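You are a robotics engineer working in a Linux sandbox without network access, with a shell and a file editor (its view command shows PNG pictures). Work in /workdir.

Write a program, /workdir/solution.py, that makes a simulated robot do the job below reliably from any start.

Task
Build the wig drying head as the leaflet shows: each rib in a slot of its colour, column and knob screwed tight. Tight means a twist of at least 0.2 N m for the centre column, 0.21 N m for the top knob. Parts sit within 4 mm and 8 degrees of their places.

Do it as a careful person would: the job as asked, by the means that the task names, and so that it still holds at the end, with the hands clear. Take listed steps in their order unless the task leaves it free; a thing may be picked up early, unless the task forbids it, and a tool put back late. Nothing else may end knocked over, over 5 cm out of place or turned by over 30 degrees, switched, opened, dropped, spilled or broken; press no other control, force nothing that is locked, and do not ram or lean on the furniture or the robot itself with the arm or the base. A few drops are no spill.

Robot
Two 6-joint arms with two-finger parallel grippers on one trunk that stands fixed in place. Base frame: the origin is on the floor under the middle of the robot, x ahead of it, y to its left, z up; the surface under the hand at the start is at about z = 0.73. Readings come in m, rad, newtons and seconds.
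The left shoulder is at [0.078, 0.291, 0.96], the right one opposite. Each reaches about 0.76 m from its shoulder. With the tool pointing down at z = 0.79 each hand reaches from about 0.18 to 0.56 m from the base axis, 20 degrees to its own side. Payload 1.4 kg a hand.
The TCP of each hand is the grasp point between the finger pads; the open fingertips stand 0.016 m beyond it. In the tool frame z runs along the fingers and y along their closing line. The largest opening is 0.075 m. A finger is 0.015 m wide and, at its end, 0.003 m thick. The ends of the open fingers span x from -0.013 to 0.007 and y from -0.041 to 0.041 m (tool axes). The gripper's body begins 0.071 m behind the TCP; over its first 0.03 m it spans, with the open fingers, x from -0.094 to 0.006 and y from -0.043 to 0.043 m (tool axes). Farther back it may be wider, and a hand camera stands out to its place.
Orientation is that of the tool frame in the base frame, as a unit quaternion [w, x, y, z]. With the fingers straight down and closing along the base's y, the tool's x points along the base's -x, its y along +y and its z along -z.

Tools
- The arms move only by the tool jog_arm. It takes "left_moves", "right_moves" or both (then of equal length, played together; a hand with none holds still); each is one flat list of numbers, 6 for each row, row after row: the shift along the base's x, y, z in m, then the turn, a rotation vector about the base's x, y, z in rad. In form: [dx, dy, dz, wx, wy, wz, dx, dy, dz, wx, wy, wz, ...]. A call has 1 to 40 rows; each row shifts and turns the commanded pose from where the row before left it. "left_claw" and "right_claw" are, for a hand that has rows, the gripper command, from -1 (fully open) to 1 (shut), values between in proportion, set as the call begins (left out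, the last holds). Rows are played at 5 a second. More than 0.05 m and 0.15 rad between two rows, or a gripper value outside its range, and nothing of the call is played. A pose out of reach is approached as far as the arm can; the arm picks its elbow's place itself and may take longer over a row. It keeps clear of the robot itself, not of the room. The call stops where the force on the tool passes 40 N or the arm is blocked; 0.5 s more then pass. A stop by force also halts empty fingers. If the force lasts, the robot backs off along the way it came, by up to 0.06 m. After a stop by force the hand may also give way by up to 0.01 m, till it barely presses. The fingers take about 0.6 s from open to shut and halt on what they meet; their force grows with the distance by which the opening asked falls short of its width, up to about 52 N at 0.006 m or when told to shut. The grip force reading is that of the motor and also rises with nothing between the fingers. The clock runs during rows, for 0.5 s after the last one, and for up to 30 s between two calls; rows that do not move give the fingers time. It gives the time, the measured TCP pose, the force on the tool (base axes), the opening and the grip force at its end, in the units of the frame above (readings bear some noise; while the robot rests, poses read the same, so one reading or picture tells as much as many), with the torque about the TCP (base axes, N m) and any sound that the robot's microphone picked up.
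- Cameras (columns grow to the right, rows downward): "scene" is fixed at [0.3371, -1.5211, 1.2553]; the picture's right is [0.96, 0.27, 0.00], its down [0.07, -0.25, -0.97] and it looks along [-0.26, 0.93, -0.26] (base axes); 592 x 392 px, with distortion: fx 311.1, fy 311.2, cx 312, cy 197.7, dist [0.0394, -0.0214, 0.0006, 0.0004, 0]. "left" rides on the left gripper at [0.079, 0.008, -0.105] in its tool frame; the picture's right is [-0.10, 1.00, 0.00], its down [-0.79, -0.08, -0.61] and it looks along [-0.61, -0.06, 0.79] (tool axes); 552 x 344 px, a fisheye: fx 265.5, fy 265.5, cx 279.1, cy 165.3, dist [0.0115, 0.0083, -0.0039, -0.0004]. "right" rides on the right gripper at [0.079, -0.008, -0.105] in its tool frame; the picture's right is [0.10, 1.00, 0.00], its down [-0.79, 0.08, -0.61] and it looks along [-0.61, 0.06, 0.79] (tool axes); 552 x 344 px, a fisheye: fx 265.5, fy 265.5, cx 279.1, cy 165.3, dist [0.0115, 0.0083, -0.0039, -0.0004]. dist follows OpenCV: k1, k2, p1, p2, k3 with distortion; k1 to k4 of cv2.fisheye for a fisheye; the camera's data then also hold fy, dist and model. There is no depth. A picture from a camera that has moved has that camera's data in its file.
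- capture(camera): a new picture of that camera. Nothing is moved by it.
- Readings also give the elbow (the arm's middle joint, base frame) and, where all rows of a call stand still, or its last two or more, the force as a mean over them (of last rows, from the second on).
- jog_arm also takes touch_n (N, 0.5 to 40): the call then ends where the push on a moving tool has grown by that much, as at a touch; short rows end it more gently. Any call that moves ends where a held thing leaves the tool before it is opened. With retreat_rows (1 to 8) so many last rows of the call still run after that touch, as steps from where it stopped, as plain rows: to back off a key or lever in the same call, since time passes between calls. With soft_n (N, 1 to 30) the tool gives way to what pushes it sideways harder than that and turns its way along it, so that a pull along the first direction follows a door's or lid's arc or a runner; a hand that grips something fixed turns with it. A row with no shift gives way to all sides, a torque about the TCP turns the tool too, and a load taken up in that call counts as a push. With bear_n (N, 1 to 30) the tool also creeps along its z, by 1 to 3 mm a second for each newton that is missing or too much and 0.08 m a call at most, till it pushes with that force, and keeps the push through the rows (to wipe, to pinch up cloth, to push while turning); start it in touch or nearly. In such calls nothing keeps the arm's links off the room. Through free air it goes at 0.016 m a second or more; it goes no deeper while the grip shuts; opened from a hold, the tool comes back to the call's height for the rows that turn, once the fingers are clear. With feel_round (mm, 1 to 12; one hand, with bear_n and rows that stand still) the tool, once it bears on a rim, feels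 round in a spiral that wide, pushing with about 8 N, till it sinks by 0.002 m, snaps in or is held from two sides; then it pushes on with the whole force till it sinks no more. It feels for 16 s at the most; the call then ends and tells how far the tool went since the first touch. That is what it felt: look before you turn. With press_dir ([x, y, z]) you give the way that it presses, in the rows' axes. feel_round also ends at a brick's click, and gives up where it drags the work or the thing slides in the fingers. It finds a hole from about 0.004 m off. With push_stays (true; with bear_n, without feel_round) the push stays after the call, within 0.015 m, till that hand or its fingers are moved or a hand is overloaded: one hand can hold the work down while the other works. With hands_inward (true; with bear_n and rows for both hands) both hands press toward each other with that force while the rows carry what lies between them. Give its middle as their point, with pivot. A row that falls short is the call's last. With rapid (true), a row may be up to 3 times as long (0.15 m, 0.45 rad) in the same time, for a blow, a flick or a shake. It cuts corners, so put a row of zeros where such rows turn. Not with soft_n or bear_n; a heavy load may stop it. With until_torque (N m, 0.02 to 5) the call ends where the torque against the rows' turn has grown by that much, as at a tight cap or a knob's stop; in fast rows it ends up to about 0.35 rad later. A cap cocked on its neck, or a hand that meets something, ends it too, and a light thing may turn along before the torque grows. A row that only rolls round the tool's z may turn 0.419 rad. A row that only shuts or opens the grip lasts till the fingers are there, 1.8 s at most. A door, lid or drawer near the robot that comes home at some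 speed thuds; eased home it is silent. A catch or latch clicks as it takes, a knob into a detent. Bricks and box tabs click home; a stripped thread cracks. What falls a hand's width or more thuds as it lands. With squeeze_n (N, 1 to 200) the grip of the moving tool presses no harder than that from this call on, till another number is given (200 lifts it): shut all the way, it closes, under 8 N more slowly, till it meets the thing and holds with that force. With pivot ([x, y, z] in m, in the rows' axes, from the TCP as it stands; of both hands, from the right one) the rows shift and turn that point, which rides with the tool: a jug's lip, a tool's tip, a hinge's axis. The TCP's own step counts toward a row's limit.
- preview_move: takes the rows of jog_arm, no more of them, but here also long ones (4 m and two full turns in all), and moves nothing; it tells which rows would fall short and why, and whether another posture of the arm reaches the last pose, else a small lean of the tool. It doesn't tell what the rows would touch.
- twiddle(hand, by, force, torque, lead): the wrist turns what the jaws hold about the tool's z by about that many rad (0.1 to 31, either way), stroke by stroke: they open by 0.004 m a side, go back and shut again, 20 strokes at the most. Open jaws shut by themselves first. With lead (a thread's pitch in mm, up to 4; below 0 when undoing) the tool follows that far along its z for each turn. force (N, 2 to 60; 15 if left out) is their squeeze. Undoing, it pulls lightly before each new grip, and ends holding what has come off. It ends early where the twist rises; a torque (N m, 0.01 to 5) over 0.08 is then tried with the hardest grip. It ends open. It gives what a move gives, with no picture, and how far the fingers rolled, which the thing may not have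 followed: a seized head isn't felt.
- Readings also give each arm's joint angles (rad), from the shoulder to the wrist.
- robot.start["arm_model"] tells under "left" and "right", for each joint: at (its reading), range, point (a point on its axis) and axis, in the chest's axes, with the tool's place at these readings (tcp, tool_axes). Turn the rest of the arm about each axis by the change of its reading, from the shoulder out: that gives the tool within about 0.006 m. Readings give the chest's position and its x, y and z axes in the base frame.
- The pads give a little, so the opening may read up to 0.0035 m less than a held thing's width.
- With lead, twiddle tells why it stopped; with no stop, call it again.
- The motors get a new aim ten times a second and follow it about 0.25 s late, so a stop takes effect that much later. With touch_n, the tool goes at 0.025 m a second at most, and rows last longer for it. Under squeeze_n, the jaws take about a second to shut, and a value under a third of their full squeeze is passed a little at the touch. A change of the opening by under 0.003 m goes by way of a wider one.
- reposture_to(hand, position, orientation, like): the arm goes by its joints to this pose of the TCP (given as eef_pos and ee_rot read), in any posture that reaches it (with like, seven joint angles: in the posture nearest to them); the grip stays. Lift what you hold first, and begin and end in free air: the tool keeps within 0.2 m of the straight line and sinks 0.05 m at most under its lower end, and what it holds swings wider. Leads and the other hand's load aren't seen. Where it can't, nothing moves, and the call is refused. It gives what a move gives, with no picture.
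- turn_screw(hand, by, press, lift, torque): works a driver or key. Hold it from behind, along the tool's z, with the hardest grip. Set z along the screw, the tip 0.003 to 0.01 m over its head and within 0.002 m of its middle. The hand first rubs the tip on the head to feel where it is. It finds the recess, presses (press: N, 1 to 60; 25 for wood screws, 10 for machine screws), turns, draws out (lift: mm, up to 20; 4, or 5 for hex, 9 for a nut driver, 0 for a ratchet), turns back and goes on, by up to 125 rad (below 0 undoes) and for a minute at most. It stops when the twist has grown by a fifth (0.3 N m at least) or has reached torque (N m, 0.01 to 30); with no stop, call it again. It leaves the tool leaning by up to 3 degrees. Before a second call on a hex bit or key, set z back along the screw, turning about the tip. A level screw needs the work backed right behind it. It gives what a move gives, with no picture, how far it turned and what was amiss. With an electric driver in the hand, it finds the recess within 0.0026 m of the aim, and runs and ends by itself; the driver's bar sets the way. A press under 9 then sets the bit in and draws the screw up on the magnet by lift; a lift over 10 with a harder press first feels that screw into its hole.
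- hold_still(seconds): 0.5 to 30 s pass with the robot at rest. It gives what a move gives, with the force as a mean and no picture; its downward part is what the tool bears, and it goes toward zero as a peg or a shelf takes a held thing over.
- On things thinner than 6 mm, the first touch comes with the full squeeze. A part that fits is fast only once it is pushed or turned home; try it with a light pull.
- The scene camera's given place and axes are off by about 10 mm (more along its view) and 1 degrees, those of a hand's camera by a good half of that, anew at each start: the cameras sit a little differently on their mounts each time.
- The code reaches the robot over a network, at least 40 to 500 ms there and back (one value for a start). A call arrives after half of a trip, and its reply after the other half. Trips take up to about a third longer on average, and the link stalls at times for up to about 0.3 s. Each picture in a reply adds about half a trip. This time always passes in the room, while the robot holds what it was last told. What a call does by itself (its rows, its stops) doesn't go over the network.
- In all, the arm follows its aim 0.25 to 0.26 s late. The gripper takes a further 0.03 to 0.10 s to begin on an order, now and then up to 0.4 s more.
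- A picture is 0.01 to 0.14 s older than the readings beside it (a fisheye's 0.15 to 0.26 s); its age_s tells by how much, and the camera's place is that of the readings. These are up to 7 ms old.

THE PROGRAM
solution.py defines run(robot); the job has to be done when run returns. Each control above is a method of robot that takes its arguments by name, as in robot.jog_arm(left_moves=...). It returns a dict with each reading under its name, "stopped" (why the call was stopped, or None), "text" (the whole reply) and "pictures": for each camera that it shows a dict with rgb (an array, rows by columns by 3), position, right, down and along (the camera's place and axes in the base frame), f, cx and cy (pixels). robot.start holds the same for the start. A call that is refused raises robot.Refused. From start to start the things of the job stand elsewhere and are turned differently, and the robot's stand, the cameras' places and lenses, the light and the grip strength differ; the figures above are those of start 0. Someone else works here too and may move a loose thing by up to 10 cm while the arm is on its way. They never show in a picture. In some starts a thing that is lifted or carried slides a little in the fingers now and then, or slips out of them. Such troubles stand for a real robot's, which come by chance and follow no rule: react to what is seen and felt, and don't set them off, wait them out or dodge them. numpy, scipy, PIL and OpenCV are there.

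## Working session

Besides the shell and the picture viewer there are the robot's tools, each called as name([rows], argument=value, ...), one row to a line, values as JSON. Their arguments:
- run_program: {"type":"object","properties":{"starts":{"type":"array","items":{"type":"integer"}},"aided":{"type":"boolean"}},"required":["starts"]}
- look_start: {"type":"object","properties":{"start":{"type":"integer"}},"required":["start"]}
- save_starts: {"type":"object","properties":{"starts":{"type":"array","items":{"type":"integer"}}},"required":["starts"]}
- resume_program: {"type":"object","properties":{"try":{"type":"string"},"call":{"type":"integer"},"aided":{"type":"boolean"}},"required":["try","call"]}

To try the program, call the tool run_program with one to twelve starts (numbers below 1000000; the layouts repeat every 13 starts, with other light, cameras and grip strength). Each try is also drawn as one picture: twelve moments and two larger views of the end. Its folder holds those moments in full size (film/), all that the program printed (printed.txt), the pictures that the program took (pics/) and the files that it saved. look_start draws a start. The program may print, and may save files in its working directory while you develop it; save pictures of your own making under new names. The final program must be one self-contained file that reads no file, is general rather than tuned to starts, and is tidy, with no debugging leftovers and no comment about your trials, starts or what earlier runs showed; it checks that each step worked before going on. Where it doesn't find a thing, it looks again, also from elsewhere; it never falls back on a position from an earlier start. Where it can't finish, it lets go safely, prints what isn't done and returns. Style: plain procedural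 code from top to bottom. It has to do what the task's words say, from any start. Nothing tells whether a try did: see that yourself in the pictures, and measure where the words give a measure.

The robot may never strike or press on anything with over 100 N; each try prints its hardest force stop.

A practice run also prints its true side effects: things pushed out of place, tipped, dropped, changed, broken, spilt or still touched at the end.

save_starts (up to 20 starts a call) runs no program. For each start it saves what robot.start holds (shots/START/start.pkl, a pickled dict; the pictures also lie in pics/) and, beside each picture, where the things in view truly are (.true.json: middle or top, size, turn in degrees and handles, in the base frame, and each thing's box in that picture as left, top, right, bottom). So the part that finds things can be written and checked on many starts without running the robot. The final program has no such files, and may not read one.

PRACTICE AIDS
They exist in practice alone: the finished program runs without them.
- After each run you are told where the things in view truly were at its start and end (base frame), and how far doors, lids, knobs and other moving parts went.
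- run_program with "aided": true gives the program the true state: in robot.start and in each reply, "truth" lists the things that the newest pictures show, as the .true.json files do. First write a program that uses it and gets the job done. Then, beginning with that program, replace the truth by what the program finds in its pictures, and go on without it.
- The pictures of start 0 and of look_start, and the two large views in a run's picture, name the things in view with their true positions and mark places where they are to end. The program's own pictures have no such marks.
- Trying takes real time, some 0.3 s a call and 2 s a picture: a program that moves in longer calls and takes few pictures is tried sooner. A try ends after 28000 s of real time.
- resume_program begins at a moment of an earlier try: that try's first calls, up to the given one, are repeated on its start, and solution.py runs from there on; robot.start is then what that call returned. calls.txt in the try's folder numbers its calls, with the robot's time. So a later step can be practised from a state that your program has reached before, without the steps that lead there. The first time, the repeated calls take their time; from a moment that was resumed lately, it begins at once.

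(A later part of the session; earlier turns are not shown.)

```bash
cd /workdir; ls; ls src runs; wc -l src/*; cat src/a_base.py
```

```text
cal1.py
cal2.pkl
cal2.py
cal3.py
cal4.py
col1.py
crop.py
fr1.py
fr2.py
geo.py
kin.py
lib0.py
lib1.py
lib2.py
mont.py
pics
plan1.py
plan2.py
runs
shots
show.py
solution.py
src
start0
t1.py
t2.py
t3.py
t4.pkl
t4.py
t5.py
t6.py
t7.py
t7b.py
t7c.py
t8.py
v
vis0.py
vis1.py
vis2.py
runs:
002_start0
003_start0
004_start0
005_start0
006_start0
007_start0
008_start0
009_start1
009_start2
009_start3
010_start0

src:
a_base.py
b_vision.py
  363 src/a_base.py
  296 src/b_vision.py
  659 total
"""Builds the wig drying head: dish, sleeve, hub, column, eight ribs, crown and knob.

Every hand-camera picture is matched against outline models of the parts and the fingers. One
Kalman filter keeps the poses of the parts, the way they sit in the fingers and the errors of
the arms and camera mounts. Moves are planned in joint space around all that the filter knows.
"""
import cv2
import numpy as np
from numpy.linalg import inv, norm
from scipy.spatial import ConvexHull
from scipy.spatial.transform import Rotation

MM = 1e-3
HANDS = ("left", "right")
OTHER = {"left": "right", "right": "left"}
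UP = np.array([0., 0., 1.])
TABLE = 0.73
OPEN = 0.075

S = {}  # the state of the run; wake() fills it


# ---------------------------------------------------------------- poses

def unit(v):
    return v / (norm(v, axis=-1, keepdims=True) + 1e-12)


def rot(v):
    return Rotation.from_rotvec(np.array(v, float)).as_matrix()


def frame(p=(0, 0, 0), R=np.eye(3)):
    T = np.eye(4)
    T[:3, :3], T[:3, 3] = R, p
    return T


def level(x=0, y=0, z=0, yaw=0):
    """A level frame, turned by yaw degrees."""
    return frame([x, y, z], rot(UP * np.radians(yaw)))


def yaw_of(T):
    return np.degrees(np.arctan2(T[1, 0], T[0, 0]))


def pointing(p, heading, pitch):
    """A tool pose: fingers down, then pitched up by so many degrees toward the heading."""
    return level(*p, heading) @ frame(R=rot([0, -np.radians(pitch), 0]) @ np.diag([-1., 1, -1]))


def put(T, P):
    """Points P under one pose or under a stack of poses."""
    if T.ndim == 2:
        return np.asarray(P) @ T[:3, :3].T + T[:3, 3]
    return np.asarray(P) @ T[:, :3, :3].transpose(0, 2, 1) + T[:, None, :3, 3]


def shifted(T, step):
    T = T.copy()
    T[..., :3, 3] += step
    return T


def turned(T, turn, about):
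    R = rot(turn)
    return frame(about - R @ about, R) @ T


def gap(A, B):
    """Shift and rotation vector, in base axes, that lead from pose A to pose B."""
    R = B[..., :3, :3] @ np.swapaxes(A[..., :3, :3], -1, -2)
    return np.concatenate([B[..., :3, 3] - A[..., :3, 3], Rotation.from_matrix(R).as_rotvec()], -1)


def nearest_rotation(M):
    u, _, v = np.linalg.svd(M)
    return u @ v


# ---------------------------------------------------------------- shapes (sizes in mm)
# A shape is a list of pieces. A piece may have edges to be matched in pictures (point, direction,
# normals and widths of the two faces that meet there) and a solid that hides things and is avoided.

def line(a, b, n1, n2, w1=.01, w2=.01):
    a, b = np.array(a, float), np.array(b, float)
    n = max(1, round(norm(b - a) / .003))
    return np.c_[a + (b - a) * ((np.arange(n) + .5) / n)[:, None],
                 np.tile(np.r_[unit(b - a), n1, n2, w1, w2], (n, 1))]


def marks(colour, lines):
    """Lines that always show: (from, to, direction that leads away from the colour)."""
    edges = [line(np.multiply(a, MM), np.multiply(b, MM), n, n) for a, b, n in lines]
    return dict(colour=colour, edges=np.vstack(edges), walls=[])


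def hull(points):
    P = np.array(points) * MM
    return dict(planes=np.unique(ConvexHull(P).equations.round(6), axis=0), corners=P)


def solid(colour, profile, half=None, mute=()):
    """A counter-clockwise (x, z) profile, spun round z or, with half, drawn out along y.

    Corners (spun) or sides (drawn out) listed in mute are not looked for in pictures."""
    o = np.array(profile, float)
    low = o.min(0) - 40
    grid = np.ones((np.ptp(o, axis=0) * 4 + 321).astype(int)[::-1], np.uint8)
    cv2.fillPoly(grid, [np.round((o - low) * 4).astype(np.int32)], 0)
    if half is None:
        ring = np.arange(16) * np.pi / 8
        piece = hull([(x * np.cos(a), x * np.sin(a), z) for x, z in o for a in ring])
        piece["planes"][:, 3] -= .02 * o[:, 0].max() * MM
    else:
        piece = hull([(x, y, z) for x, z in o for y in (-half, half)])
    o = o * MM
    side = np.roll(o, -1, 0) - o
    length, out = norm(side, axis=1), unit(side)[:, ::-1] * [1, -1]
    edges, walls = [], []
    for i in set(range(len(o))) - set(mute):
        corner = out[i - 1, 0] * out[i, 1] - out[i - 1, 1] * out[i, 0]
        if half is None:
            n = int(np.clip(o[i, 0] * 2500, 16, 110))
            c, s = np.cos(np.arange(n) * 2 * np.pi / n), np.sin(np.arange(n) * 2 * np.pi / n)
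            p, n1, n2 = (np.c_[v[0] * c, v[0] * s, np.full(n, v[1])] for v in (o[i], out[i - 1], out[i]))
            if o[i, 0] > 0 and corner > .05:
                edges.append(np.c_[p, -s, c, 0 * c, n1, n2, np.tile(length[[i - 1, i]], (n, 1))])
            if out[i, 0] > .95:
                walls.append((o[i], o[i] + side[i]))
        else:
            p, step, n1, n2 = (np.array([v[0], 0, v[1]]) for v in (o[i], side[i], out[i - 1], out[i]))
            y = np.array([0, half * MM, 0])
            edges += [line(p + s * y, p + step + s * y, n2, [0, s, 0], 2 * half * MM) for s in (-1, 1)]
            if corner > .7:
                edges.append(line(p - y, p + y, n1, n2, length[i - 1], length[i]))
    piece.update(colour=colour, edges=np.vstack(edges), walls=walls, half=half, low=low * MM,
                 grid=cv2.distanceTransform(grid, cv2.DIST_L2, 5) * MM / 4)
    return piece


def distance(piece, P):
    """How far points, given in the piece's own axes, lie outside its solid."""
    across = np.hypot(P[..., 0], P[..., 1]) if piece["half"] is None else P[..., 0]
    at = (np.stack([across, P[..., 2]], -1) - piece["low"]) * 4 / MM
    cell = np.clip(at, 0, np.array(piece["grid"].shape[::-1]) - 1)
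    i = (cell + .5).astype(int)
    d = piece["grid"][i[..., 1], i[..., 0]] + norm(at - cell, axis=-1) * MM / 4
    if piece["half"] is None:
        return d
    return np.hypot(d, np.maximum(np.abs(P[..., 1]) - piece["half"] * MM, 0))


def stud(base, top):
    return solid("any", [(0, base), (4, base), (4, top - 1.2), (3, top), (0, top)], mute=(1, 3))


SLOT_COLOURS = ["yellow", "purple", "pink", "purple"] * 2  # every 45 degrees from the hub's x
BULGE = {"yellow": -10, "purple": 0, "pink": 10}
RIB_PROFILE = np.array([  # x, z and the share of the bulge that adds to x
    (-13, 0, 0), (13, 0, 0), (13, 12, 0), (18, 12, 0), (18, 20, .1), (24, 29, .55), (30, 43, .85),
    (33, 59, 1), (32, 73, 1), (27, 88, .95), (18, 101, .85), (5, 111, .7), (-10, 117.5, .4),
    (-23, 121, 0), (-24, 129, 0), (-33, 129, 0), (-33, 113, 0), (-29, 107, 0), (-11, 101, .35),
    (2, 93, .65), (12, 81, .9), (17, 65, 1), (16, 50, .9), (11, 36, .7), (0, 26, .4),
    (-8, 21, 0), (-19, 17, 0), (-19, 12, 0), (-13, 12, 0)])


def make_shapes():
    hub = [solid("white", [(0, 0), (71, 0), (71, 12), (17.8, 12), (17.8, 25.7), (0, 25.7)], mute=(1,))]
    for k, colour in enumerate(SLOT_COLOURS):
        R = level(yaw=45 * k)[:3, :3]
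        strips = [l for s in (-1, 1) for l in (((38, 9 * s, 12), (62, 9 * s, 12), (0, s, 0)),
                                               ((38, 4 * s, 12), (38, 9 * s, 12), (-1, 0, 0)),
                                               ((62, 4 * s, 12), (62, 9 * s, 12), (1, 0, 0)))]
        hub.append(marks(colour, [[R @ v for v in l] for l in strips]))
    shapes = {
        "foot": [solid("black", [(0, 0), (71.9, 0), (71.9, 9.7), (56, 13), (0, 13)], mute=(3,)),
                 solid("any", [(-4.5, 13), (4.5, 13), (4.5, 98.3), (-4.5, 98.3)], 7, mute=(0,)),
                 stud(98, 112)],
        "dish": [solid("teal", [(8.8, 0), (70, 0), (79.7, 16), (77.5, 16), (68, 3), (16.5, 3), (16.5, 17.7),
                                (8.8, 17.7)], mute=(0, 3, 5))],
        "sleeve": [solid("white", [(8.8, 0), (16, 0), (16, 40), (8.8, 40)], mute=(0,))],
        "hub": hub,
        "column": [solid("black", [(0, 0), (12.35, 0), (12.35, 103.8), (0, 103.8)]), stud(104, 122)],
        "crown": [solid("white", [(4.4, 7), (31, 7), (31, 0), (33.8, 0), (33.8, 7.6), (29, 12.8), (4.4, 12.8)],
                        mute=(0, 2))],
        "knob": [solid("teal", [(0, 0), (15, 0), (15, 18), (0, 18)])],
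        "holder": [solid("wood", [(-45, 0), (45, 0), (45, 17.7), (-45, 17.7)], 89.8)]}
    for colour, bulge in BULGE.items():
        profile = RIB_PROFILE[:, :2] + np.outer(RIB_PROFILE[:, 2], [bulge, 0])
        shapes[colour] = [solid(colour, profile, 2.5)]
    return shapes


def gripper_shape(opening):
    """Finger edges as the hand's own camera sees them, then the solids of the gripper."""
    lines = []
    solids = [hull([(x, y, z) for x in (-94, 10) for y in (-48, 48) for z in (-160, -72)])]
    for s, outer in ((1, [(6.9, 24.2, -46.1), (8.7, 6.2, -9.2), (9.6, 1.6, 13.3)]),
                     (-1, [(9.8, 19.3, -45), (8.9, 6.6, -12.4), (8.7, 1.9, 15.2)])):
        def side(points):
            return np.array(points, float) * [1, s, 1] + [0, s * opening / MM / 2, 0]
        o, i = side(outer + [(7, 0, 16)]), side([(-3.6, 0, 16), (-19, 0, -2.7), (-38, 0, -33)])
        lines += [(o[0], o[1], [0, s, 0]), (o[1], o[2], [0, s, 0]), (o[2], o[3], [0, 0, 1])]
        if opening > .04:
            lines += [(i[0], i[1], [0, -s, 0]), (i[1], i[2], [0, -s, 0])]
        waist = [(9.5, 0, -12), (9.5, 8, -12), (-26, 0, -12), (-20, 8, -12)]
        solids += [hull(side(waist + [(x, y, 16.5) for x in (-4.5, 9.5) for y in (0, 2.5)])),
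                   hull(side(waist + [(9, 0, -72), (9, 27, -45), (9, 28, -72), (-64, 0, -72), (-45, 20, -45),
                                      (-64, 20, -72)])),
                   hull(side([(x, y, z) for x in (-64, 9) for y in (-25 if s > 0 else 0, 28) for z in (-85, -65)]))]
    return [marks("black", lines)], solids


# ---------------------------------------------------------------- arms

JOINTS = [0, 1, 3, 4, 5, 6]  # the readings that belong to real joints
SLACK = np.array([5, 13, 12, 9, 7, 7]) * 1e-3  # rad by which friction holds a joint back
SPRING = np.array([80, 80, 80, 20, 10, 10])  # N m a rad


def chain(hand, Q):
    """For rows of joint angles: the tool poses, and the place and direction of each joint's axis."""
    arm = S["arm"][hand]
    T = np.tile(arm["chest"], (len(Q), 1, 1))
    points, axes = [], []
    for k, (axis, point) in enumerate(zip(arm["axes"], arm["points"])):
        points.append(T[:, :3, :3] @ point + T[:, :3, 3])
        axes.append(T[:, :3, :3] @ axis)
        angle = (Q[:, k] - arm["zero"][k])[:, None, None]
        T = T @ (np.eye(4) + np.sin(angle) * arm["screws"][k] + (1 - np.cos(angle)) * arm["squares"][k])
    return T @ arm["flange"], np.stack(points, 1), np.stack(axes, 1)


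def jacobian(T, points, axes):
    return np.concatenate([np.cross(axes, T[:, None, :3, 3] - points), axes], 2).transpose(0, 2, 1)


def tool_poses(hand, Q):
    """Where the tool truly is when the joints read Q."""
    return chain(hand, np.atleast_2d(Q) + S["arm"][hand]["bias"])[0] @ S["tool"][hand]["place"]


def joints_for(hand, poses):
    """Readings that bring the tool to true poses, and the room (rad) left to the joints' ends."""
    arm = S["arm"][hand]
    goal = np.reshape(poses, (-1, 4, 4)) @ inv(S["tool"][hand]["place"])
    wrist = put(goal, [[-.043, 0, -.18]])[:, 0] - arm["base"]
    bearing = np.arctan2(wrist[:, 1], wrist[:, 0])
    back = goal[:, :3, 0] - goal[:, :3, 2]
    roll = np.arctan2(-back[:, 1], -back[:, 0]) - bearing
    Q = np.tile([0, .4, 1.8, .6, 1.57, 0], (len(goal), 1))
    Q[:, 0], Q[:, 5] = -bearing, np.clip((roll + np.pi) % (2 * np.pi) - np.pi, -2, 2)
    weight = np.array([1, 1, 1, .25, .25, .25])
    error = np.ones(len(goal))
    for _ in range(30):
        busy = error > 2e-5
        if not busy.any():
            break
        T, points, axes = chain(hand, Q[busy])
        miss = gap(T, goal[busy]) * weight
        J = jacobian(T, points, axes) * weight[:, None]
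        step = (J.transpose(0, 2, 1) @ np.linalg.solve(J @ J.transpose(0, 2, 1) + 5e-5 * np.eye(6), miss[..., None]))[..., 0]
        step /= np.maximum(1, np.abs(step).max(1, keepdims=True) / .4)
        Q[busy] = np.clip(Q[busy] + step, arm["low"] - .1, arm["high"] + .1)
        error[busy] = norm(miss, axis=1)
    Q -= arm["bias"]
    room = np.minimum(Q - arm["low"], arm["high"] - Q)
    room[:, 2] = np.minimum(room[:, 2], Q[:, 2] - .5)  # an arm near full stretch has no room either
    return Q, np.where(error < 2e-4, room.min(1), -1)


# ---------------------------------------------------------------- the filter
# A node has a place in its parent's axes and six numbers of the filter's state: a shift and a turn
# in its own axes. The root of each hand is its arm, whose six numbers are errors of the readings.

def doubt(node, shift, turn, add=False):
    """Sets, or adds to, how unsure a node's place is (mm and degrees, in its own axes)."""
    at = node["at"]
    if not add:
        S["P"][at, :] = S["P"][:, at] = 0
    S["P"][at, at] += np.diag(np.r_[np.ones(3) * shift * MM, np.radians(np.ones(3) * turn)] ** 2)


def new_node(parent, place, shift=0, turn=0, **more):
    n = len(S["P"])
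    S["P"], S["x"] = np.pad(S["P"], (0, 6)), np.zeros(n + 6)
    node = dict(parent=parent, place=place, at=slice(n, n + 6), **more)
    S["nodes"].append(node)
    doubt(node, shift, turn)
    return node


def attach(node, parent, place, shift, turn):
    node.update(parent=parent, place=place)
    doubt(node, shift, turn)


def pose_and_twist(node):
    """A node's pose, and how the state moves it (velocity at the origin, then rate of turn)."""
    x = S["x"][node["at"]]
    if "bias" in node:
        T, points, axes = (v[0] for v in chain(node["hand"], (node["q"] + node["bias"] + x)[None]))
        twist = np.zeros((6, len(S["x"])))
        twist[:, node["at"]] = np.c_[np.cross(points, axes), axes].T
        return T, twist
    T, twist = pose_and_twist(node["parent"]) if node["parent"] else (np.eye(4), np.zeros((6, len(S["x"]))))
    T = T @ node["place"] @ frame(x[:3], rot(x[3:]))
    R = T[:3, :3]
    twist[:, node["at"]] = np.block([[R, np.cross(T[:3, 3], R.T).T], [0 * R, R]])
    return T, twist


def pose(node):
    return pose_and_twist(node)[0]


def rides_on(node, carrier):
    return node is carrier or (node["parent"] is not None and rides_on(node["parent"], carrier))


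def commit(P):
    """Takes the state's present correction over into the nodes."""
    for node in S["nodes"]:
        x = S["x"][node["at"]]
        if "bias" in node:
            node["bias"] = node["bias"] + x
        else:
            node["place"] = node["place"] @ frame(x[:3], rot(x[3:]))
    S["P"], S["x"] = (P + P.T) / 2, 0 * S["x"]


def wake(robot):
    start = robot.start
    S.clear()
    S.update(robot=robot, reply=start, shapes=make_shapes(), P=np.zeros((0, 0)), nodes=[], things=[],
             arm={}, tool={}, grip={}, camera={}, table_colour={}, held=dict.fromkeys(HANDS),
             dice=np.random.default_rng(0))
    S["table"] = new_node(None, level(z=TABLE), [0, 0, 1], 0)
    chest = frame(start["chest position"], nearest_rotation(np.array(start["chest axes"]).T))
    for hand in HANDS:
        model = start["arm_model"][hand]
        axes, points, limits = (np.array(model[key])[JOINTS] for key in ("axis", "point", "range"))
        screws = np.zeros((6, 4, 4))
        screws[:, :3, :3] = np.cross(np.eye(3), unit(axes)[:, None])
        screws[:, :3, 3] = np.cross(points, unit(axes))
        q = np.array(start[hand + "_joint angles"])[JOINTS]
        arm = S["arm"][hand] = new_node(
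            None, None, hand=hand, chest=chest, axes=unit(axes), points=points, screws=screws,
            squares=screws @ screws, zero=np.array(model["at"])[JOINTS], low=limits[:, 0], high=limits[:, 1],
            flange=frame(model["tcp"], nearest_rotation(np.array(model["tool_axes"]).T)),
            base=put(chest, points[0]), bias=np.zeros(6), q=q, aim=q, opening=start[hand + "_opening"])
        J = jacobian(*chain(hand, q[None]))[0, :3]
        S["P"][arm["at"], arm["at"]] = inv(np.eye(6) / .035 ** 2 + J.T @ J / .008 ** 2)
        tool = S["tool"][hand] = new_node(arm, np.eye(4), 3, [1, 1, 1.5], name="fingers")
        S["grip"][hand] = new_node(tool, np.eye(4))
        w, x, y, z = start[hand + "_ee_rot"]
        told = frame(start[hand + "_eef_pos"], Rotation.from_quat([x, y, z, w]).as_matrix())
        picture = start["pictures"][hand]
        eye = frame(picture["position"], nearest_rotation(np.array([picture[k] for k in ("right", "down", "along")]).T))
        S["camera"][hand] = new_node(tool, inv(told) @ eye, 5, .5)
```

```bash
cd /workdir; cat src/b_vision.py
```

```text
# ---------------------------------------------------------------- pictures

# log(red / green) and log(blue / green) against the table's colour, and their spread
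CHROMA = {"teal": (-.85, .2, .4), "purple": (.22, .68, .24), "pink": (.62, .53, .24), "yellow": (.1, -.7, .3),
          "wood": (.18, -.19, .12), "white": (-.05, .15, .13), "black": (-.07, .19, .2)}


def view_of(hand, picture):
    soft = cv2.GaussianBlur((picture["rgb"].astype(np.float32) / 255) ** 2.2, (0, 0), .6)
    view = dict(hand=hand, light=soft, f=np.array([picture["f"], picture["fy"]]), k=picture["dist"],
                centre=np.array([picture["cx"], picture["cy"]]), size=np.array(soft.shape[1::-1]),
                eye=pose(S["camera"][hand]))
    if hand not in S["table_colour"]:
        spots = np.array([(x, y, TABLE) for x in np.arange(.3, .62, .01) for y in np.arange(-.15, .3, .01)])
        spots = spots[shows(view, spots, obstacles_to_sight())]
        S["table_colour"][hand] = np.median(sample(soft, project(view, spots)), 0) ** (1 / 2.2) + .01
    view["tint"] = np.log((soft ** (1 / 2.2) + .01) / S["table_colour"][hand])
    return view


def bend(view, angle):
    return np.polyval(list(view["k"][::-1]) + [1], angle * angle)


def project(view, P):
    X = (P - view["eye"][:3, 3]) @ view["eye"][:3, :3]
    r = np.hypot(X[..., 0], X[..., 1]) + 1e-12
    angle = np.arctan2(r, X[..., 2])
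    return X[..., :2] * (angle * bend(view, np.minimum(angle, 1.3)) / r)[..., None] * view["f"] + view["centre"]


def in_picture(view, uv):
    return ((uv > 3) & (uv < view["size"] - 4)).all(-1) & (norm((uv - view["centre"]) / view["f"], axis=-1) < 1.08)


def sample(image, uv):
    m = uv.reshape(len(uv), -1, 2).astype(np.float32)
    values = cv2.remap(image, m[..., 0], m[..., 1], cv2.INTER_LINEAR, borderMode=cv2.BORDER_REPLICATE)
    return values.reshape(uv.shape[:-1] + image.shape[2:])


def likeness(view, colour):
    """How much each pixel looks like the colour, from 0 to 1."""
    if colour not in view:
        tint = view["tint"]
        bright = np.exp(tint.mean(2))
        if colour == "any":
            like = np.ones_like(bright)
        else:
            red, blue, spread = CHROMA[colour]
            off = np.hypot(tint[..., 0] - tint[..., 1] - red, tint[..., 2] - tint[..., 1] - blue)
            lit = {"black": (.75 - bright) / .25, "white": (bright - .42) / .12}.get(colour, (bright - .08) / .12)
            like = np.exp(-(off / (1.5 * spread)) ** 4) * np.clip(lit, 0, 1)
        view[colour] = like.astype(np.float32)
    return view[colour]


TRUNK = hull([(x, y, z) for x in (-60, 165) for y in (-430, 430) for z in (795, 850)])


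def obstacles_to_sight(things=None):
    solids = [(np.eye(4), TRUNK)]
    for hand in HANDS:
        solids += [(pose(S["tool"][hand]), p) for p in gripper_shape(S["arm"][hand]["opening"])[1]]
    for thing in S["things"] if things is None else things:
        solids += [(pose(thing), p) for p in thing["shape"] if "planes" in p]
    return solids


def shows(view, P, solids):
    """Which points lie in the picture with nothing in front of them."""
    eye = view["eye"][:3, 3]
    seen = in_picture(view, project(view, P))
    for T, piece in solids:
        k = np.flatnonzero(seen)
        back = inv(T)
        Q, e, planes = put(back, P[k]), put(back, eye), piece["planes"]
        a, b = Q @ planes[:, :3].T + planes[:, 3], planes[:, :3] @ e + planes[:, 3]
        t = a / np.where(a == b, 1e-12, a - b)
        enter = np.maximum(np.where(b <= a, t, 0).max(1, initial=0), .002 / norm(e - Q, axis=1))
        leave = np.where(b > a, t, 1).min(1, initial=1)
        hit = enter < leave
        if hit.any() and "grid" in piece:
            steps = int(((leave - enter) * norm(e - Q, axis=1))[hit].max() / .002) + 2
            along = np.linspace(enter[hit], leave[hit], steps, axis=1)[..., None]
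            hit[hit] = (distance(piece, Q[hit, None] + along * (e - Q[hit, None])) <= 0).any(1)
        seen[k[hit]] = False
    return seen


def outline(view, node, shape, solids):
    """The points of a shape's edges that the view should show, with their normals in the picture."""
    T = pose(node)
    eye = put(inv(T), view["eye"][:3, 3])
    rows, colours = [], []
    for piece in (p for p in shape if "edges" in p):
        edges = [piece["edges"]]
        for a, b in piece["walls"]:
            for s in (-1, 1):
                t = np.arctan2(eye[1], eye[0]) + s * np.arccos(min(1, a[0] / np.hypot(*eye[:2])))
                n = np.array([np.cos(t), np.sin(t), 0])
                edges.append(line(n * a[0] + UP * a[1], n * b[0] + UP * b[1], n, n))
        rows += edges
        colours += [piece["colour"]] * sum(map(len, edges))
    E = np.vstack(rows)
    P, n1, n2 = E[:, :3], E[:, 6:9], E[:, 9:12]
    far = norm(eye - P, axis=1)
    facing = np.c_[(n1 * (eye - P)).sum(1), (n2 * (eye - P)).sum(1)] / far[:, None]
    face_px = np.where(facing > 0, facing * E[:, 12:] / far[:, None] * view["f"][0], 99).min(1)
    plain = (n1 == n2).all(1)
    crease = (facing > 0).all(1) & ~plain
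    weight = np.select([plain, crease, (facing > 0).any(1)], [1, .5 * (face_px > 3), np.where(face_px > 2.5, 1, .4)])
    uv = project(view, put(T, P))
    along = project(view, put(T, P + E[:, 3:6] * MM)) - uv
    outside = put(T, P + unit(n1 + n2) * .6 * MM)
    normal = unit(along)[:, ::-1] * [1, -1]
    normal *= np.sign(((project(view, outside) - uv) * normal).sum(1))[:, None]
    keep = (weight > 0) & (norm(along, axis=1) * far > .25 * MM * view["f"][0])
    weight = weight * np.minimum(1, norm(along, axis=1) * 1.5)  # points that crowd together count less
    keep[keep] = shows(view, outside[keep], solids)
    return dict(node=node, P=P[keep], normal=normal[keep], weight=weight[keep], colour=np.array(colours)[keep],
                rim=(~crease & (np.array(colours) != "any"))[keep])


def own_colour(view, edge, uv):
    """The likeness of pixels uv (one row for each edge point) to the colour of that point."""
    like = np.zeros(uv.shape[:-1])
    for colour in set(edge["colour"]):
        k = edge["colour"] == colour
        like[k] = sample(likeness(view, colour), uv[k])
    return like


def match_roughly(view, edge, reach):
    """Aims an outline at the shift in the picture at which its colours fill it best."""
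    steps = np.arange(-reach, reach + .1, 1.5)
    shifts = np.stack(np.meshgrid(steps, steps), -1).reshape(-1, 2)
    uv = project(view, put(pose(edge["node"]), edge["P"]))
    k = np.flatnonzero(edge["rim"])[::1 + edge["rim"].sum() // 120]
    score = np.zeros(len(shifts))
    for depth in (1.5, 4) if len(k) else ():
        for sign in (-1, 1):
            at = (uv + sign * depth * edge["normal"])[k, None] + shifts
            score -= sign * own_colour(view, dict(colour=edge["colour"][k]), at).mean(0) / 2
    score *= 1 - .2 * (shifts ** 2).sum(1) / reach ** 2
    edge["hit"], edge["good"] = uv + shifts[np.argmax(score)], np.full(len(uv), max(score.max(), 0) ** 2)


def match(view, edge, reach):
    """Aims each point of an outline at the best step in colour along its normal."""
    uv, n = project(view, put(pose(edge["node"]), edge["P"])), edge["normal"]
    steps = np.arange(-reach - 1.5, reach + 1.6, .5)
    at = uv[:, None] + steps[:, None] * n[:, None]
    light = sum(sample(view["light"], at + k * n[:, None, ::-1] * [.7, -.7]) for k in (-1, 0, 1)) / 3
    jump = norm(light[:, 4:] - light[:, :-4], axis=-1)
    peak = (jump[:, 1:-1] >= jump[:, :-2]) & (jump[:, 1:-1] > jump[:, 2:])
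    a, b = light[:, 5:-1], light[:, 1:-5]
    contrast = (norm(a - b, axis=-1) / ((a + b).mean(-1) + .006)) ** 2
    good = peak * contrast / (contrast + .058) * (.1 + .9 * own_colour(view, edge, at[:, 3:-3] - 1.8 * n[:, None]))
    i, k = np.arange(len(uv)), np.argmax(good * np.exp(-.5 * (steps[3:-3] / reach) ** 2), 1)
    before, top, after = jump[i, k], jump[i, k + 1], jump[i, k + 2]
    fine = .25 * (before - after) / np.minimum(before - 2 * top + after, -1e-6) * peak[i, k]
    edge["hit"], edge["good"] = uv + (steps[3:-3][k] + fine)[:, None] * n, good[i, k]


def sensitivity(view, edge):
    """An outline's pixels, and how the filter's state moves them along their normals."""
    T, twist = pose_and_twist(edge["node"])
    P = put(T, edge["P"])
    uv = project(view, P)
    slope = ((project(view, P[:, None] + np.eye(3) * 1e-5) - uv[:, None]) * edge["normal"][:, None]).sum(2) / 1e-5
    return uv, np.c_[slope, np.cross(P, slope)], twist - pose_and_twist(S["camera"][view["hand"]])[1]


def solve(view, edges, spread):
    """One robust Gauss-Newton step of the filter's correction; gives the covariance after it."""
    H, g = np.zeros_like(S["P"]), np.zeros_like(S["x"])
    for edge in edges:
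        uv, J, twist = sensitivity(view, edge)
        miss = edge["miss"] = ((uv - edge["hit"]) * edge["normal"]).sum(1)
        w = edge["weight"] * edge["good"] / (1 + (miss / spread) ** 2) ** 2 / spread ** 2
        w /= 1 + edge["weight"].sum() / 60  # errors of the model are shared by neighbouring points
        H += twist.T @ (J.T @ (J * w[:, None])) @ twist
        g += twist.T @ (J.T @ (w * miss))
    P = np.linalg.solve(np.eye(len(g)) + S["P"] @ H, S["P"])
    S["x"] = P @ (H @ S["x"] - g)
    view["eye"] = pose(S["camera"][view["hand"]])
    return P


def fit(view, nodes):
    """Fits the nodes' outlines to the view, leaving the correction uncommitted."""
    hand = view["hand"]
    S["x"] = 0 * S["x"]
    view["eye"] = pose(S["camera"][hand])

    def outlines():
        solids = obstacles_to_sight()
        load = [(pose(t), p) for t in S["things"] if t is S["held"][hand] for p in t["shape"] if "planes" in p]
        found = [outline(view, n, n["shape"], solids) if "shape" in n else
                 outline(view, n, gripper_shape(S["arm"][hand]["opening"])[0], load) for n in nodes]
        return [e for e in found if e["weight"].sum() > 6]

    edges, rough, P = outlines(), [], S["P"]
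    for edge in edges:
        _, J, twist = sensitivity(view, edge)
        unsure = np.sqrt(((J @ (twist @ P @ twist.T)) * J).sum(1).mean())
        if unsure > 1.8:
            match_roughly(view, edge, min(3.5 * unsure, 36))
            rough.append(edge)
    for spread in (30, 10, 4) if rough else ():
        solve(view, rough, spread)
    for reach in (6, 4, 2.5, 2):
        if reach == 2.5 or (reach == 6 and rough):
            edges = outlines()
        for edge in edges:
            match(view, edge, reach)
        for _ in range(2):
            P = solve(view, edges, max(.6, .4 * reach - .3))
    for edge in edges:
        rim = edge["weight"] * edge["rim"] + 1e-9
        edge["support"] = np.average(np.minimum(edge["good"] * 2, 1) * (np.abs(edge["miss"]) < 1), weights=rim)
    return edges, P


def believe(view, nodes=None):
    """Corrects the filter by a view. Notes in each thing how well the view bore it out (None: not shown)."""
    nodes = [S["tool"][view["hand"]]] + S["things"] if nodes is None else nodes
    for node in nodes:
        node["support"] = None
    for _ in range(3):
        edges, P = fit(view, nodes)
        for edge in edges:
            edge["node"].update(support=edge["support"], shown=edge["weight"].sum())
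        nodes = [e["node"] for e in edges if e["support"] > .3]
        if len(nodes) == len(edges):
            commit(P)
            break
    S["x"] = 0 * S["x"]
    view["eye"] = pose(S["camera"][view["hand"]])
    return edges


def look(hand):
    view = view_of(hand, S["robot"].capture(camera=hand)["pictures"][hand])
    for thing in S["things"]:
        if thing["parent"] is S["table"]:
            doubt(thing, [.15, .15, 0], [0, 0, .1], add=True)
    believe(view)
    return view


def spot(view, name, centre, radius):
    """Places on the table where the view shows something of a part's colour and size, best first."""
    piece = S["shapes"][name][0]
    like = cv2.GaussianBlur(likeness(view, piece["colour"]), (0, 0), 1)
    steps = np.arange(-radius, radius, .004)
    places = np.array([(centre[0] + x, centre[1] + y, TABLE) for x in steps for y in steps if np.hypot(x, y) < radius])
    middle = places + UP * piece["corners"][:, 2].mean()
    uv = project(view, middle)
    places = places[in_picture(view, uv) & (sample(cv2.dilate(like, np.ones((15, 15))), uv[None])[0] > .6)]
    if not len(places):
        return []
    pixels = np.stack(np.meshgrid(*[np.arange(0, n, 4.) for n in view["size"]]), -1)
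    free = shows(view, view["eye"][:3, 3] + .19 * rays(view, pixels.reshape(-1, 2)), obstacles_to_sight([]))
    free = cv2.erode(free.reshape(pixels.shape[:2]).astype(np.float32), np.ones((3, 3)))
    ways = np.array([(np.cos(a), np.sin(a)) for a in np.arange(16) * np.pi / 8])
    corners = piece["corners"][ConvexHull(piece["corners"]).vertices]
    places, found = places[::1 + len(places) // 4000], []
    for yaw in range(0, 180, 10) if piece["half"] else [0]:
        uv = project(view, places[:, None] + put(level(yaw=yaw), corners))
        rim = np.take_along_axis(uv, np.argmax(uv @ ways.T, 1)[..., None], 1)
        rim = np.concatenate([rim, (rim + np.roll(rim, 1, 1)) / 2], 1)
        middle = uv.mean(1, keepdims=True)
        inner = np.concatenate([middle + (rim - middle) * share for share in (.45, .85)], 1)
        outer = rim + (rim - middle) * .1 + unit(rim - middle) * 4
        (a, seen), (b, _) = [((sample(like, at) * sample(free, at / 4)).sum(1) / (sample(free, at / 4).sum(1) + 1),
                              sample(free, at / 4).mean(1)) for at in (inner, outer)]
        found += zip((a - b) * np.minimum(1, seen / .7), places, [yaw] * len(places))
    best = []
    for score, place, yaw in sorted(found, key=lambda f: -f[0]):
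        if score < .3 or len(best) == 3:
            break
        if all(norm(place - T[:3, 3]) > .05 for T in best):
            best.append(level(*place, yaw))
    return best


def rays(view, uv):
    m = (uv - view["centre"]) / view["f"]
    angle = bent = norm(m, axis=-1) + 1e-12
    for _ in range(6):
        angle = bent / bend(view, angle)
    return np.c_[m * (np.sin(angle) / bent)[:, None], np.cos(angle)] @ view["eye"][:3, :3].T
```

```bash
cd /workdir; cat lib2.py; cat mont.py; cat crop.py
```

```text
import numpy as np, cv2, pickle, time
from scipy.spatial.transform import Rotation
HANDS=("left","right")
JOINTS=[0,1,3,4,5,6]
DOWN=np.diag([-1.,1,-1])
W={}; LOG=[]
def rot(v): return cv2.Rodrigues(np.asarray(v,float))[0]
def rotvec(R): return Rotation.from_matrix(R).as_rotvec()
def frame(p=(0,0,0),R=np.eye(3)):
    T=np.eye(4); T[:3,:3]=R; T[:3,3]=p; return T
def tool(p,heading,pitch=0,roll=0):
    return frame(p,rot([0,0,np.radians(heading)])@rot([0,-np.radians(pitch),0])@rot([np.radians(roll),0,0])@DOWN)
def nudge(T,d): return frame(T[:3,3]+d[:3],rot(d[3:6])@T[:3,:3] if len(d)>3 else T[:3,:3])
def gap(A,B): return np.r_[B[:3,3]-A[:3,3],rotvec(B[:3,:3]@A[:3,:3].T)]
def fk(hand,q):
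    m=W['model'][hand]; T=W['chest']; cols=[]
    for k,j in enumerate(JOINTS):
        a=np.array(m['axis'][j]); a=a/np.linalg.norm(a); p=np.array(m['point'][j])
        cols.append((T[:3,:3]@a,T[:3,:3]@p+T[:3,3]))
        R=rot(a*(q[k]-m['at'][j])); T=T@frame(p-R@p,R)
    u,_,v=np.linalg.svd(np.array(m['tool_axes']).T)
    T=T@frame(m['tcp'],u@v); ax,pt=np.array(cols).transpose(1,0,2)
    return T,np.vstack([np.cross(ax,T[:3,3]-pt).T,ax.T])
def ik(hand,T,q=None):
    lim=np.array(W['model'][hand]['range'])[JOINTS]
    q=np.array(W['model'][hand]['at'])[JOINTS] if q is None else q
    s=np.array([1,1,1,.3,.3,.3])
    for _ in range(40):
        A,J=fk(hand,q); e=gap(A,T)*s; J=J*s[:,None]
        if np.linalg.norm(e)<2e-4: return q,min((q-lim[:,0]).min(),(lim[:,1]-q).min())
        d=J.T@np.linalg.solve(J@J.T+1e-4*np.eye(6),e)
        q=np.clip(q+d*min(1,.4/np.abs(d).max()),lim[:,0],lim[:,1])
    return q,-1
def reading(hand):
    r=W['reply']; w,x,y,z=r[hand+'_ee_rot']
    return frame(r[hand+'_eef_pos'],Rotation.from_quat([x,y,z,w]).as_matrix())
def joints(hand): return np.array(W['reply'][hand+'_joint angles'])[JOINTS]
def begin(robot):
    s=robot.start
    W.update(robot=robot,reply=s,model=s['arm_model'],chest=frame(s['chest position'],np.array(s['chest axes']).T),t0=time.time())
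    W['cmd']={h:reading(h) for h in HANDS}; LOG.append(('start',dict(s)))
def dump(): pickle.dump(LOG,open('log.pkl','wb'))
def rows_along(T,way,step=.048,turn=.145):
    rows=[]
    for B in way:
        d=gap(T,B); n=max(1,int(np.ceil(max(np.linalg.norm(d[:3])/step,np.linalg.norm(d[3:])/turn))))
        rows+=[d/n]*n; T=B
    return rows
def extra(r):
    return [l for l in r['text'].split('\n') if not l.startswith(('left_','right_','chest','clock','left joints','right joints'))]
def note(r,tag,hands):
    W['reply']=r; d=dict(r); d['cmd']=dict(W['cmd']); LOG.append((tag,d))
    for h in hands:
        e=gap(W['cmd'][h],reading(h))
        print(len(LOG)-1,tag,h[0],'t',r['clock'],'w%.0f'%(time.time()-W['t0']),r[h+'_eef_pos'],'d',np.round(e[:3]*1e3,1),np.round(np.degrees(e[3:]),1),'op',r[h+'_opening'],*[x[:170] for x in extra(r)])
def play(rows,width={},tag='',**kw):
    n=max(len(r) for r in rows.values()); ok=True
    rows={h:np.vstack([r,np.zeros((n-len(r),6))]) for h,r in rows.items()}
    for h,w in width.items(): kw[h+'_claw']=float(np.clip(1-w/.0375,-1,1))
    for i in range(0,n,40):
        r=W['robot'].jog_arm(**{h+'_moves':[float(x) for x in v[i:i+40].ravel()] for h,v in rows.items()},**kw)
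        for h,v in rows.items():
            for d in v[i:i+40]: W['cmd'][h]=nudge(W['cmd'][h],d)
        note(r,tag,rows)
        for h in rows:
            if r['stopped'] or h+' hand out of reach' in r['text']: W['cmd'][h]=reading(h); ok=False
        if not ok: break
    return ok
def go(ways,width={},tag='',step=.048,still=0,**kw):
    return play({h:rows_along(W['cmd'][h],w if isinstance(w,list) else [w],step)+[np.zeros(6)]*still for h,w in ways.items()},width,tag,**kw)
def preview(hand,way):
    rows=rows_along(W['cmd'][hand],way,9,3)
    return W['robot'].preview_move(**{hand+'_moves':[float(x) for x in np.ravel(rows)]})
def snap(h,tag=''):
    r=dict(W['robot'].capture(camera=h)); r['state']={k:v for k,v in W['reply'].items() if k not in('pictures','text','truth')}; r['state']['cmd']=dict(W['cmd'])
    LOG.append((tag,r)); return r
CAM={'left':np.array([0.079,0.008,-0.105]),'right':np.array([0.079,-0.008,-0.105])}
def look_pose(h,target,yaw,pitch,dist,up=20):
    T=tool([0,0,0],yaw,pitch); a=np.radians(37.7-up)
    T[:3,3]=np.array(target)-T[:3,:3]@(np.array([-np.sin(a),0,np.cos(a)])*dist+CAM[h]); return T
def true(name,r=None):
    return [t for t in (r or W['robot'].start)['truth'] if t['name']==name]
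import sys,pickle,cv2,numpy as np
# mont.py run scale cols tags...
L=pickle.load(open(sys.argv[1]+'/log.pkl','rb')); sc=float(sys.argv[2]); cols=int(sys.argv[3]); tags=sys.argv[4:]
ims=[]
for k,(t,r) in enumerate(L):
    if (t in tags or str(k) in tags or tags==['all']) and r.get('pictures'):
        for c,p in r['pictures'].items():
            im=p['rgb'][:,:,::-1]
            if c!='scene': im=im[::-1,::-1]
            im=cv2.resize(im,None,fx=sc,fy=sc,interpolation=cv2.INTER_CUBIC)
            cv2.putText(im,f'{k} {t} {c}',(5,18),0,0.6,(0,255,255),2); ims.append(im)
h=max(i.shape[0] for i in ims); w=max(i.shape[1] for i in ims)
rows=(len(ims)+cols-1)//cols
c=np.zeros((rows*h,cols*w,3),np.uint8)
for k,i in enumerate(ims):
    c[(k//cols)*h:(k//cols)*h+i.shape[0],(k%cols)*w:(k%cols)*w+i.shape[1]]=i
cv2.imwrite('v/a.png',c)
import sys,pickle,cv2,numpy as np
# crop.py run  idx:x0,y0,w,h:scale ...   (coords in the 180deg-rotated picture)
L=pickle.load(open(sys.argv[1]+'/log.pkl','rb'))
ims=[]
for a in sys.argv[2:]:
    k,b,sc=a.split(':'); x,y,w,h=map(int,b.split(',')); sc=float(sc)
    (c,p),=L[int(k)][1]['pictures'].items()
    im=p['rgb'][:,:,::-1]
    if c!='scene': im=im[::-1,::-1]
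    ims.append(cv2.resize(im[y:y+h,x:x+w],None,fx=sc,fy=sc,interpolation=cv2.INTER_CUBIC))
H=max(i.shape[0] for i in ims)
cv2.imwrite('v/a.png',np.hstack([np.pad(i,((0,H-i.shape[0]),(0,4),(0,0))) for i in ims]))
```

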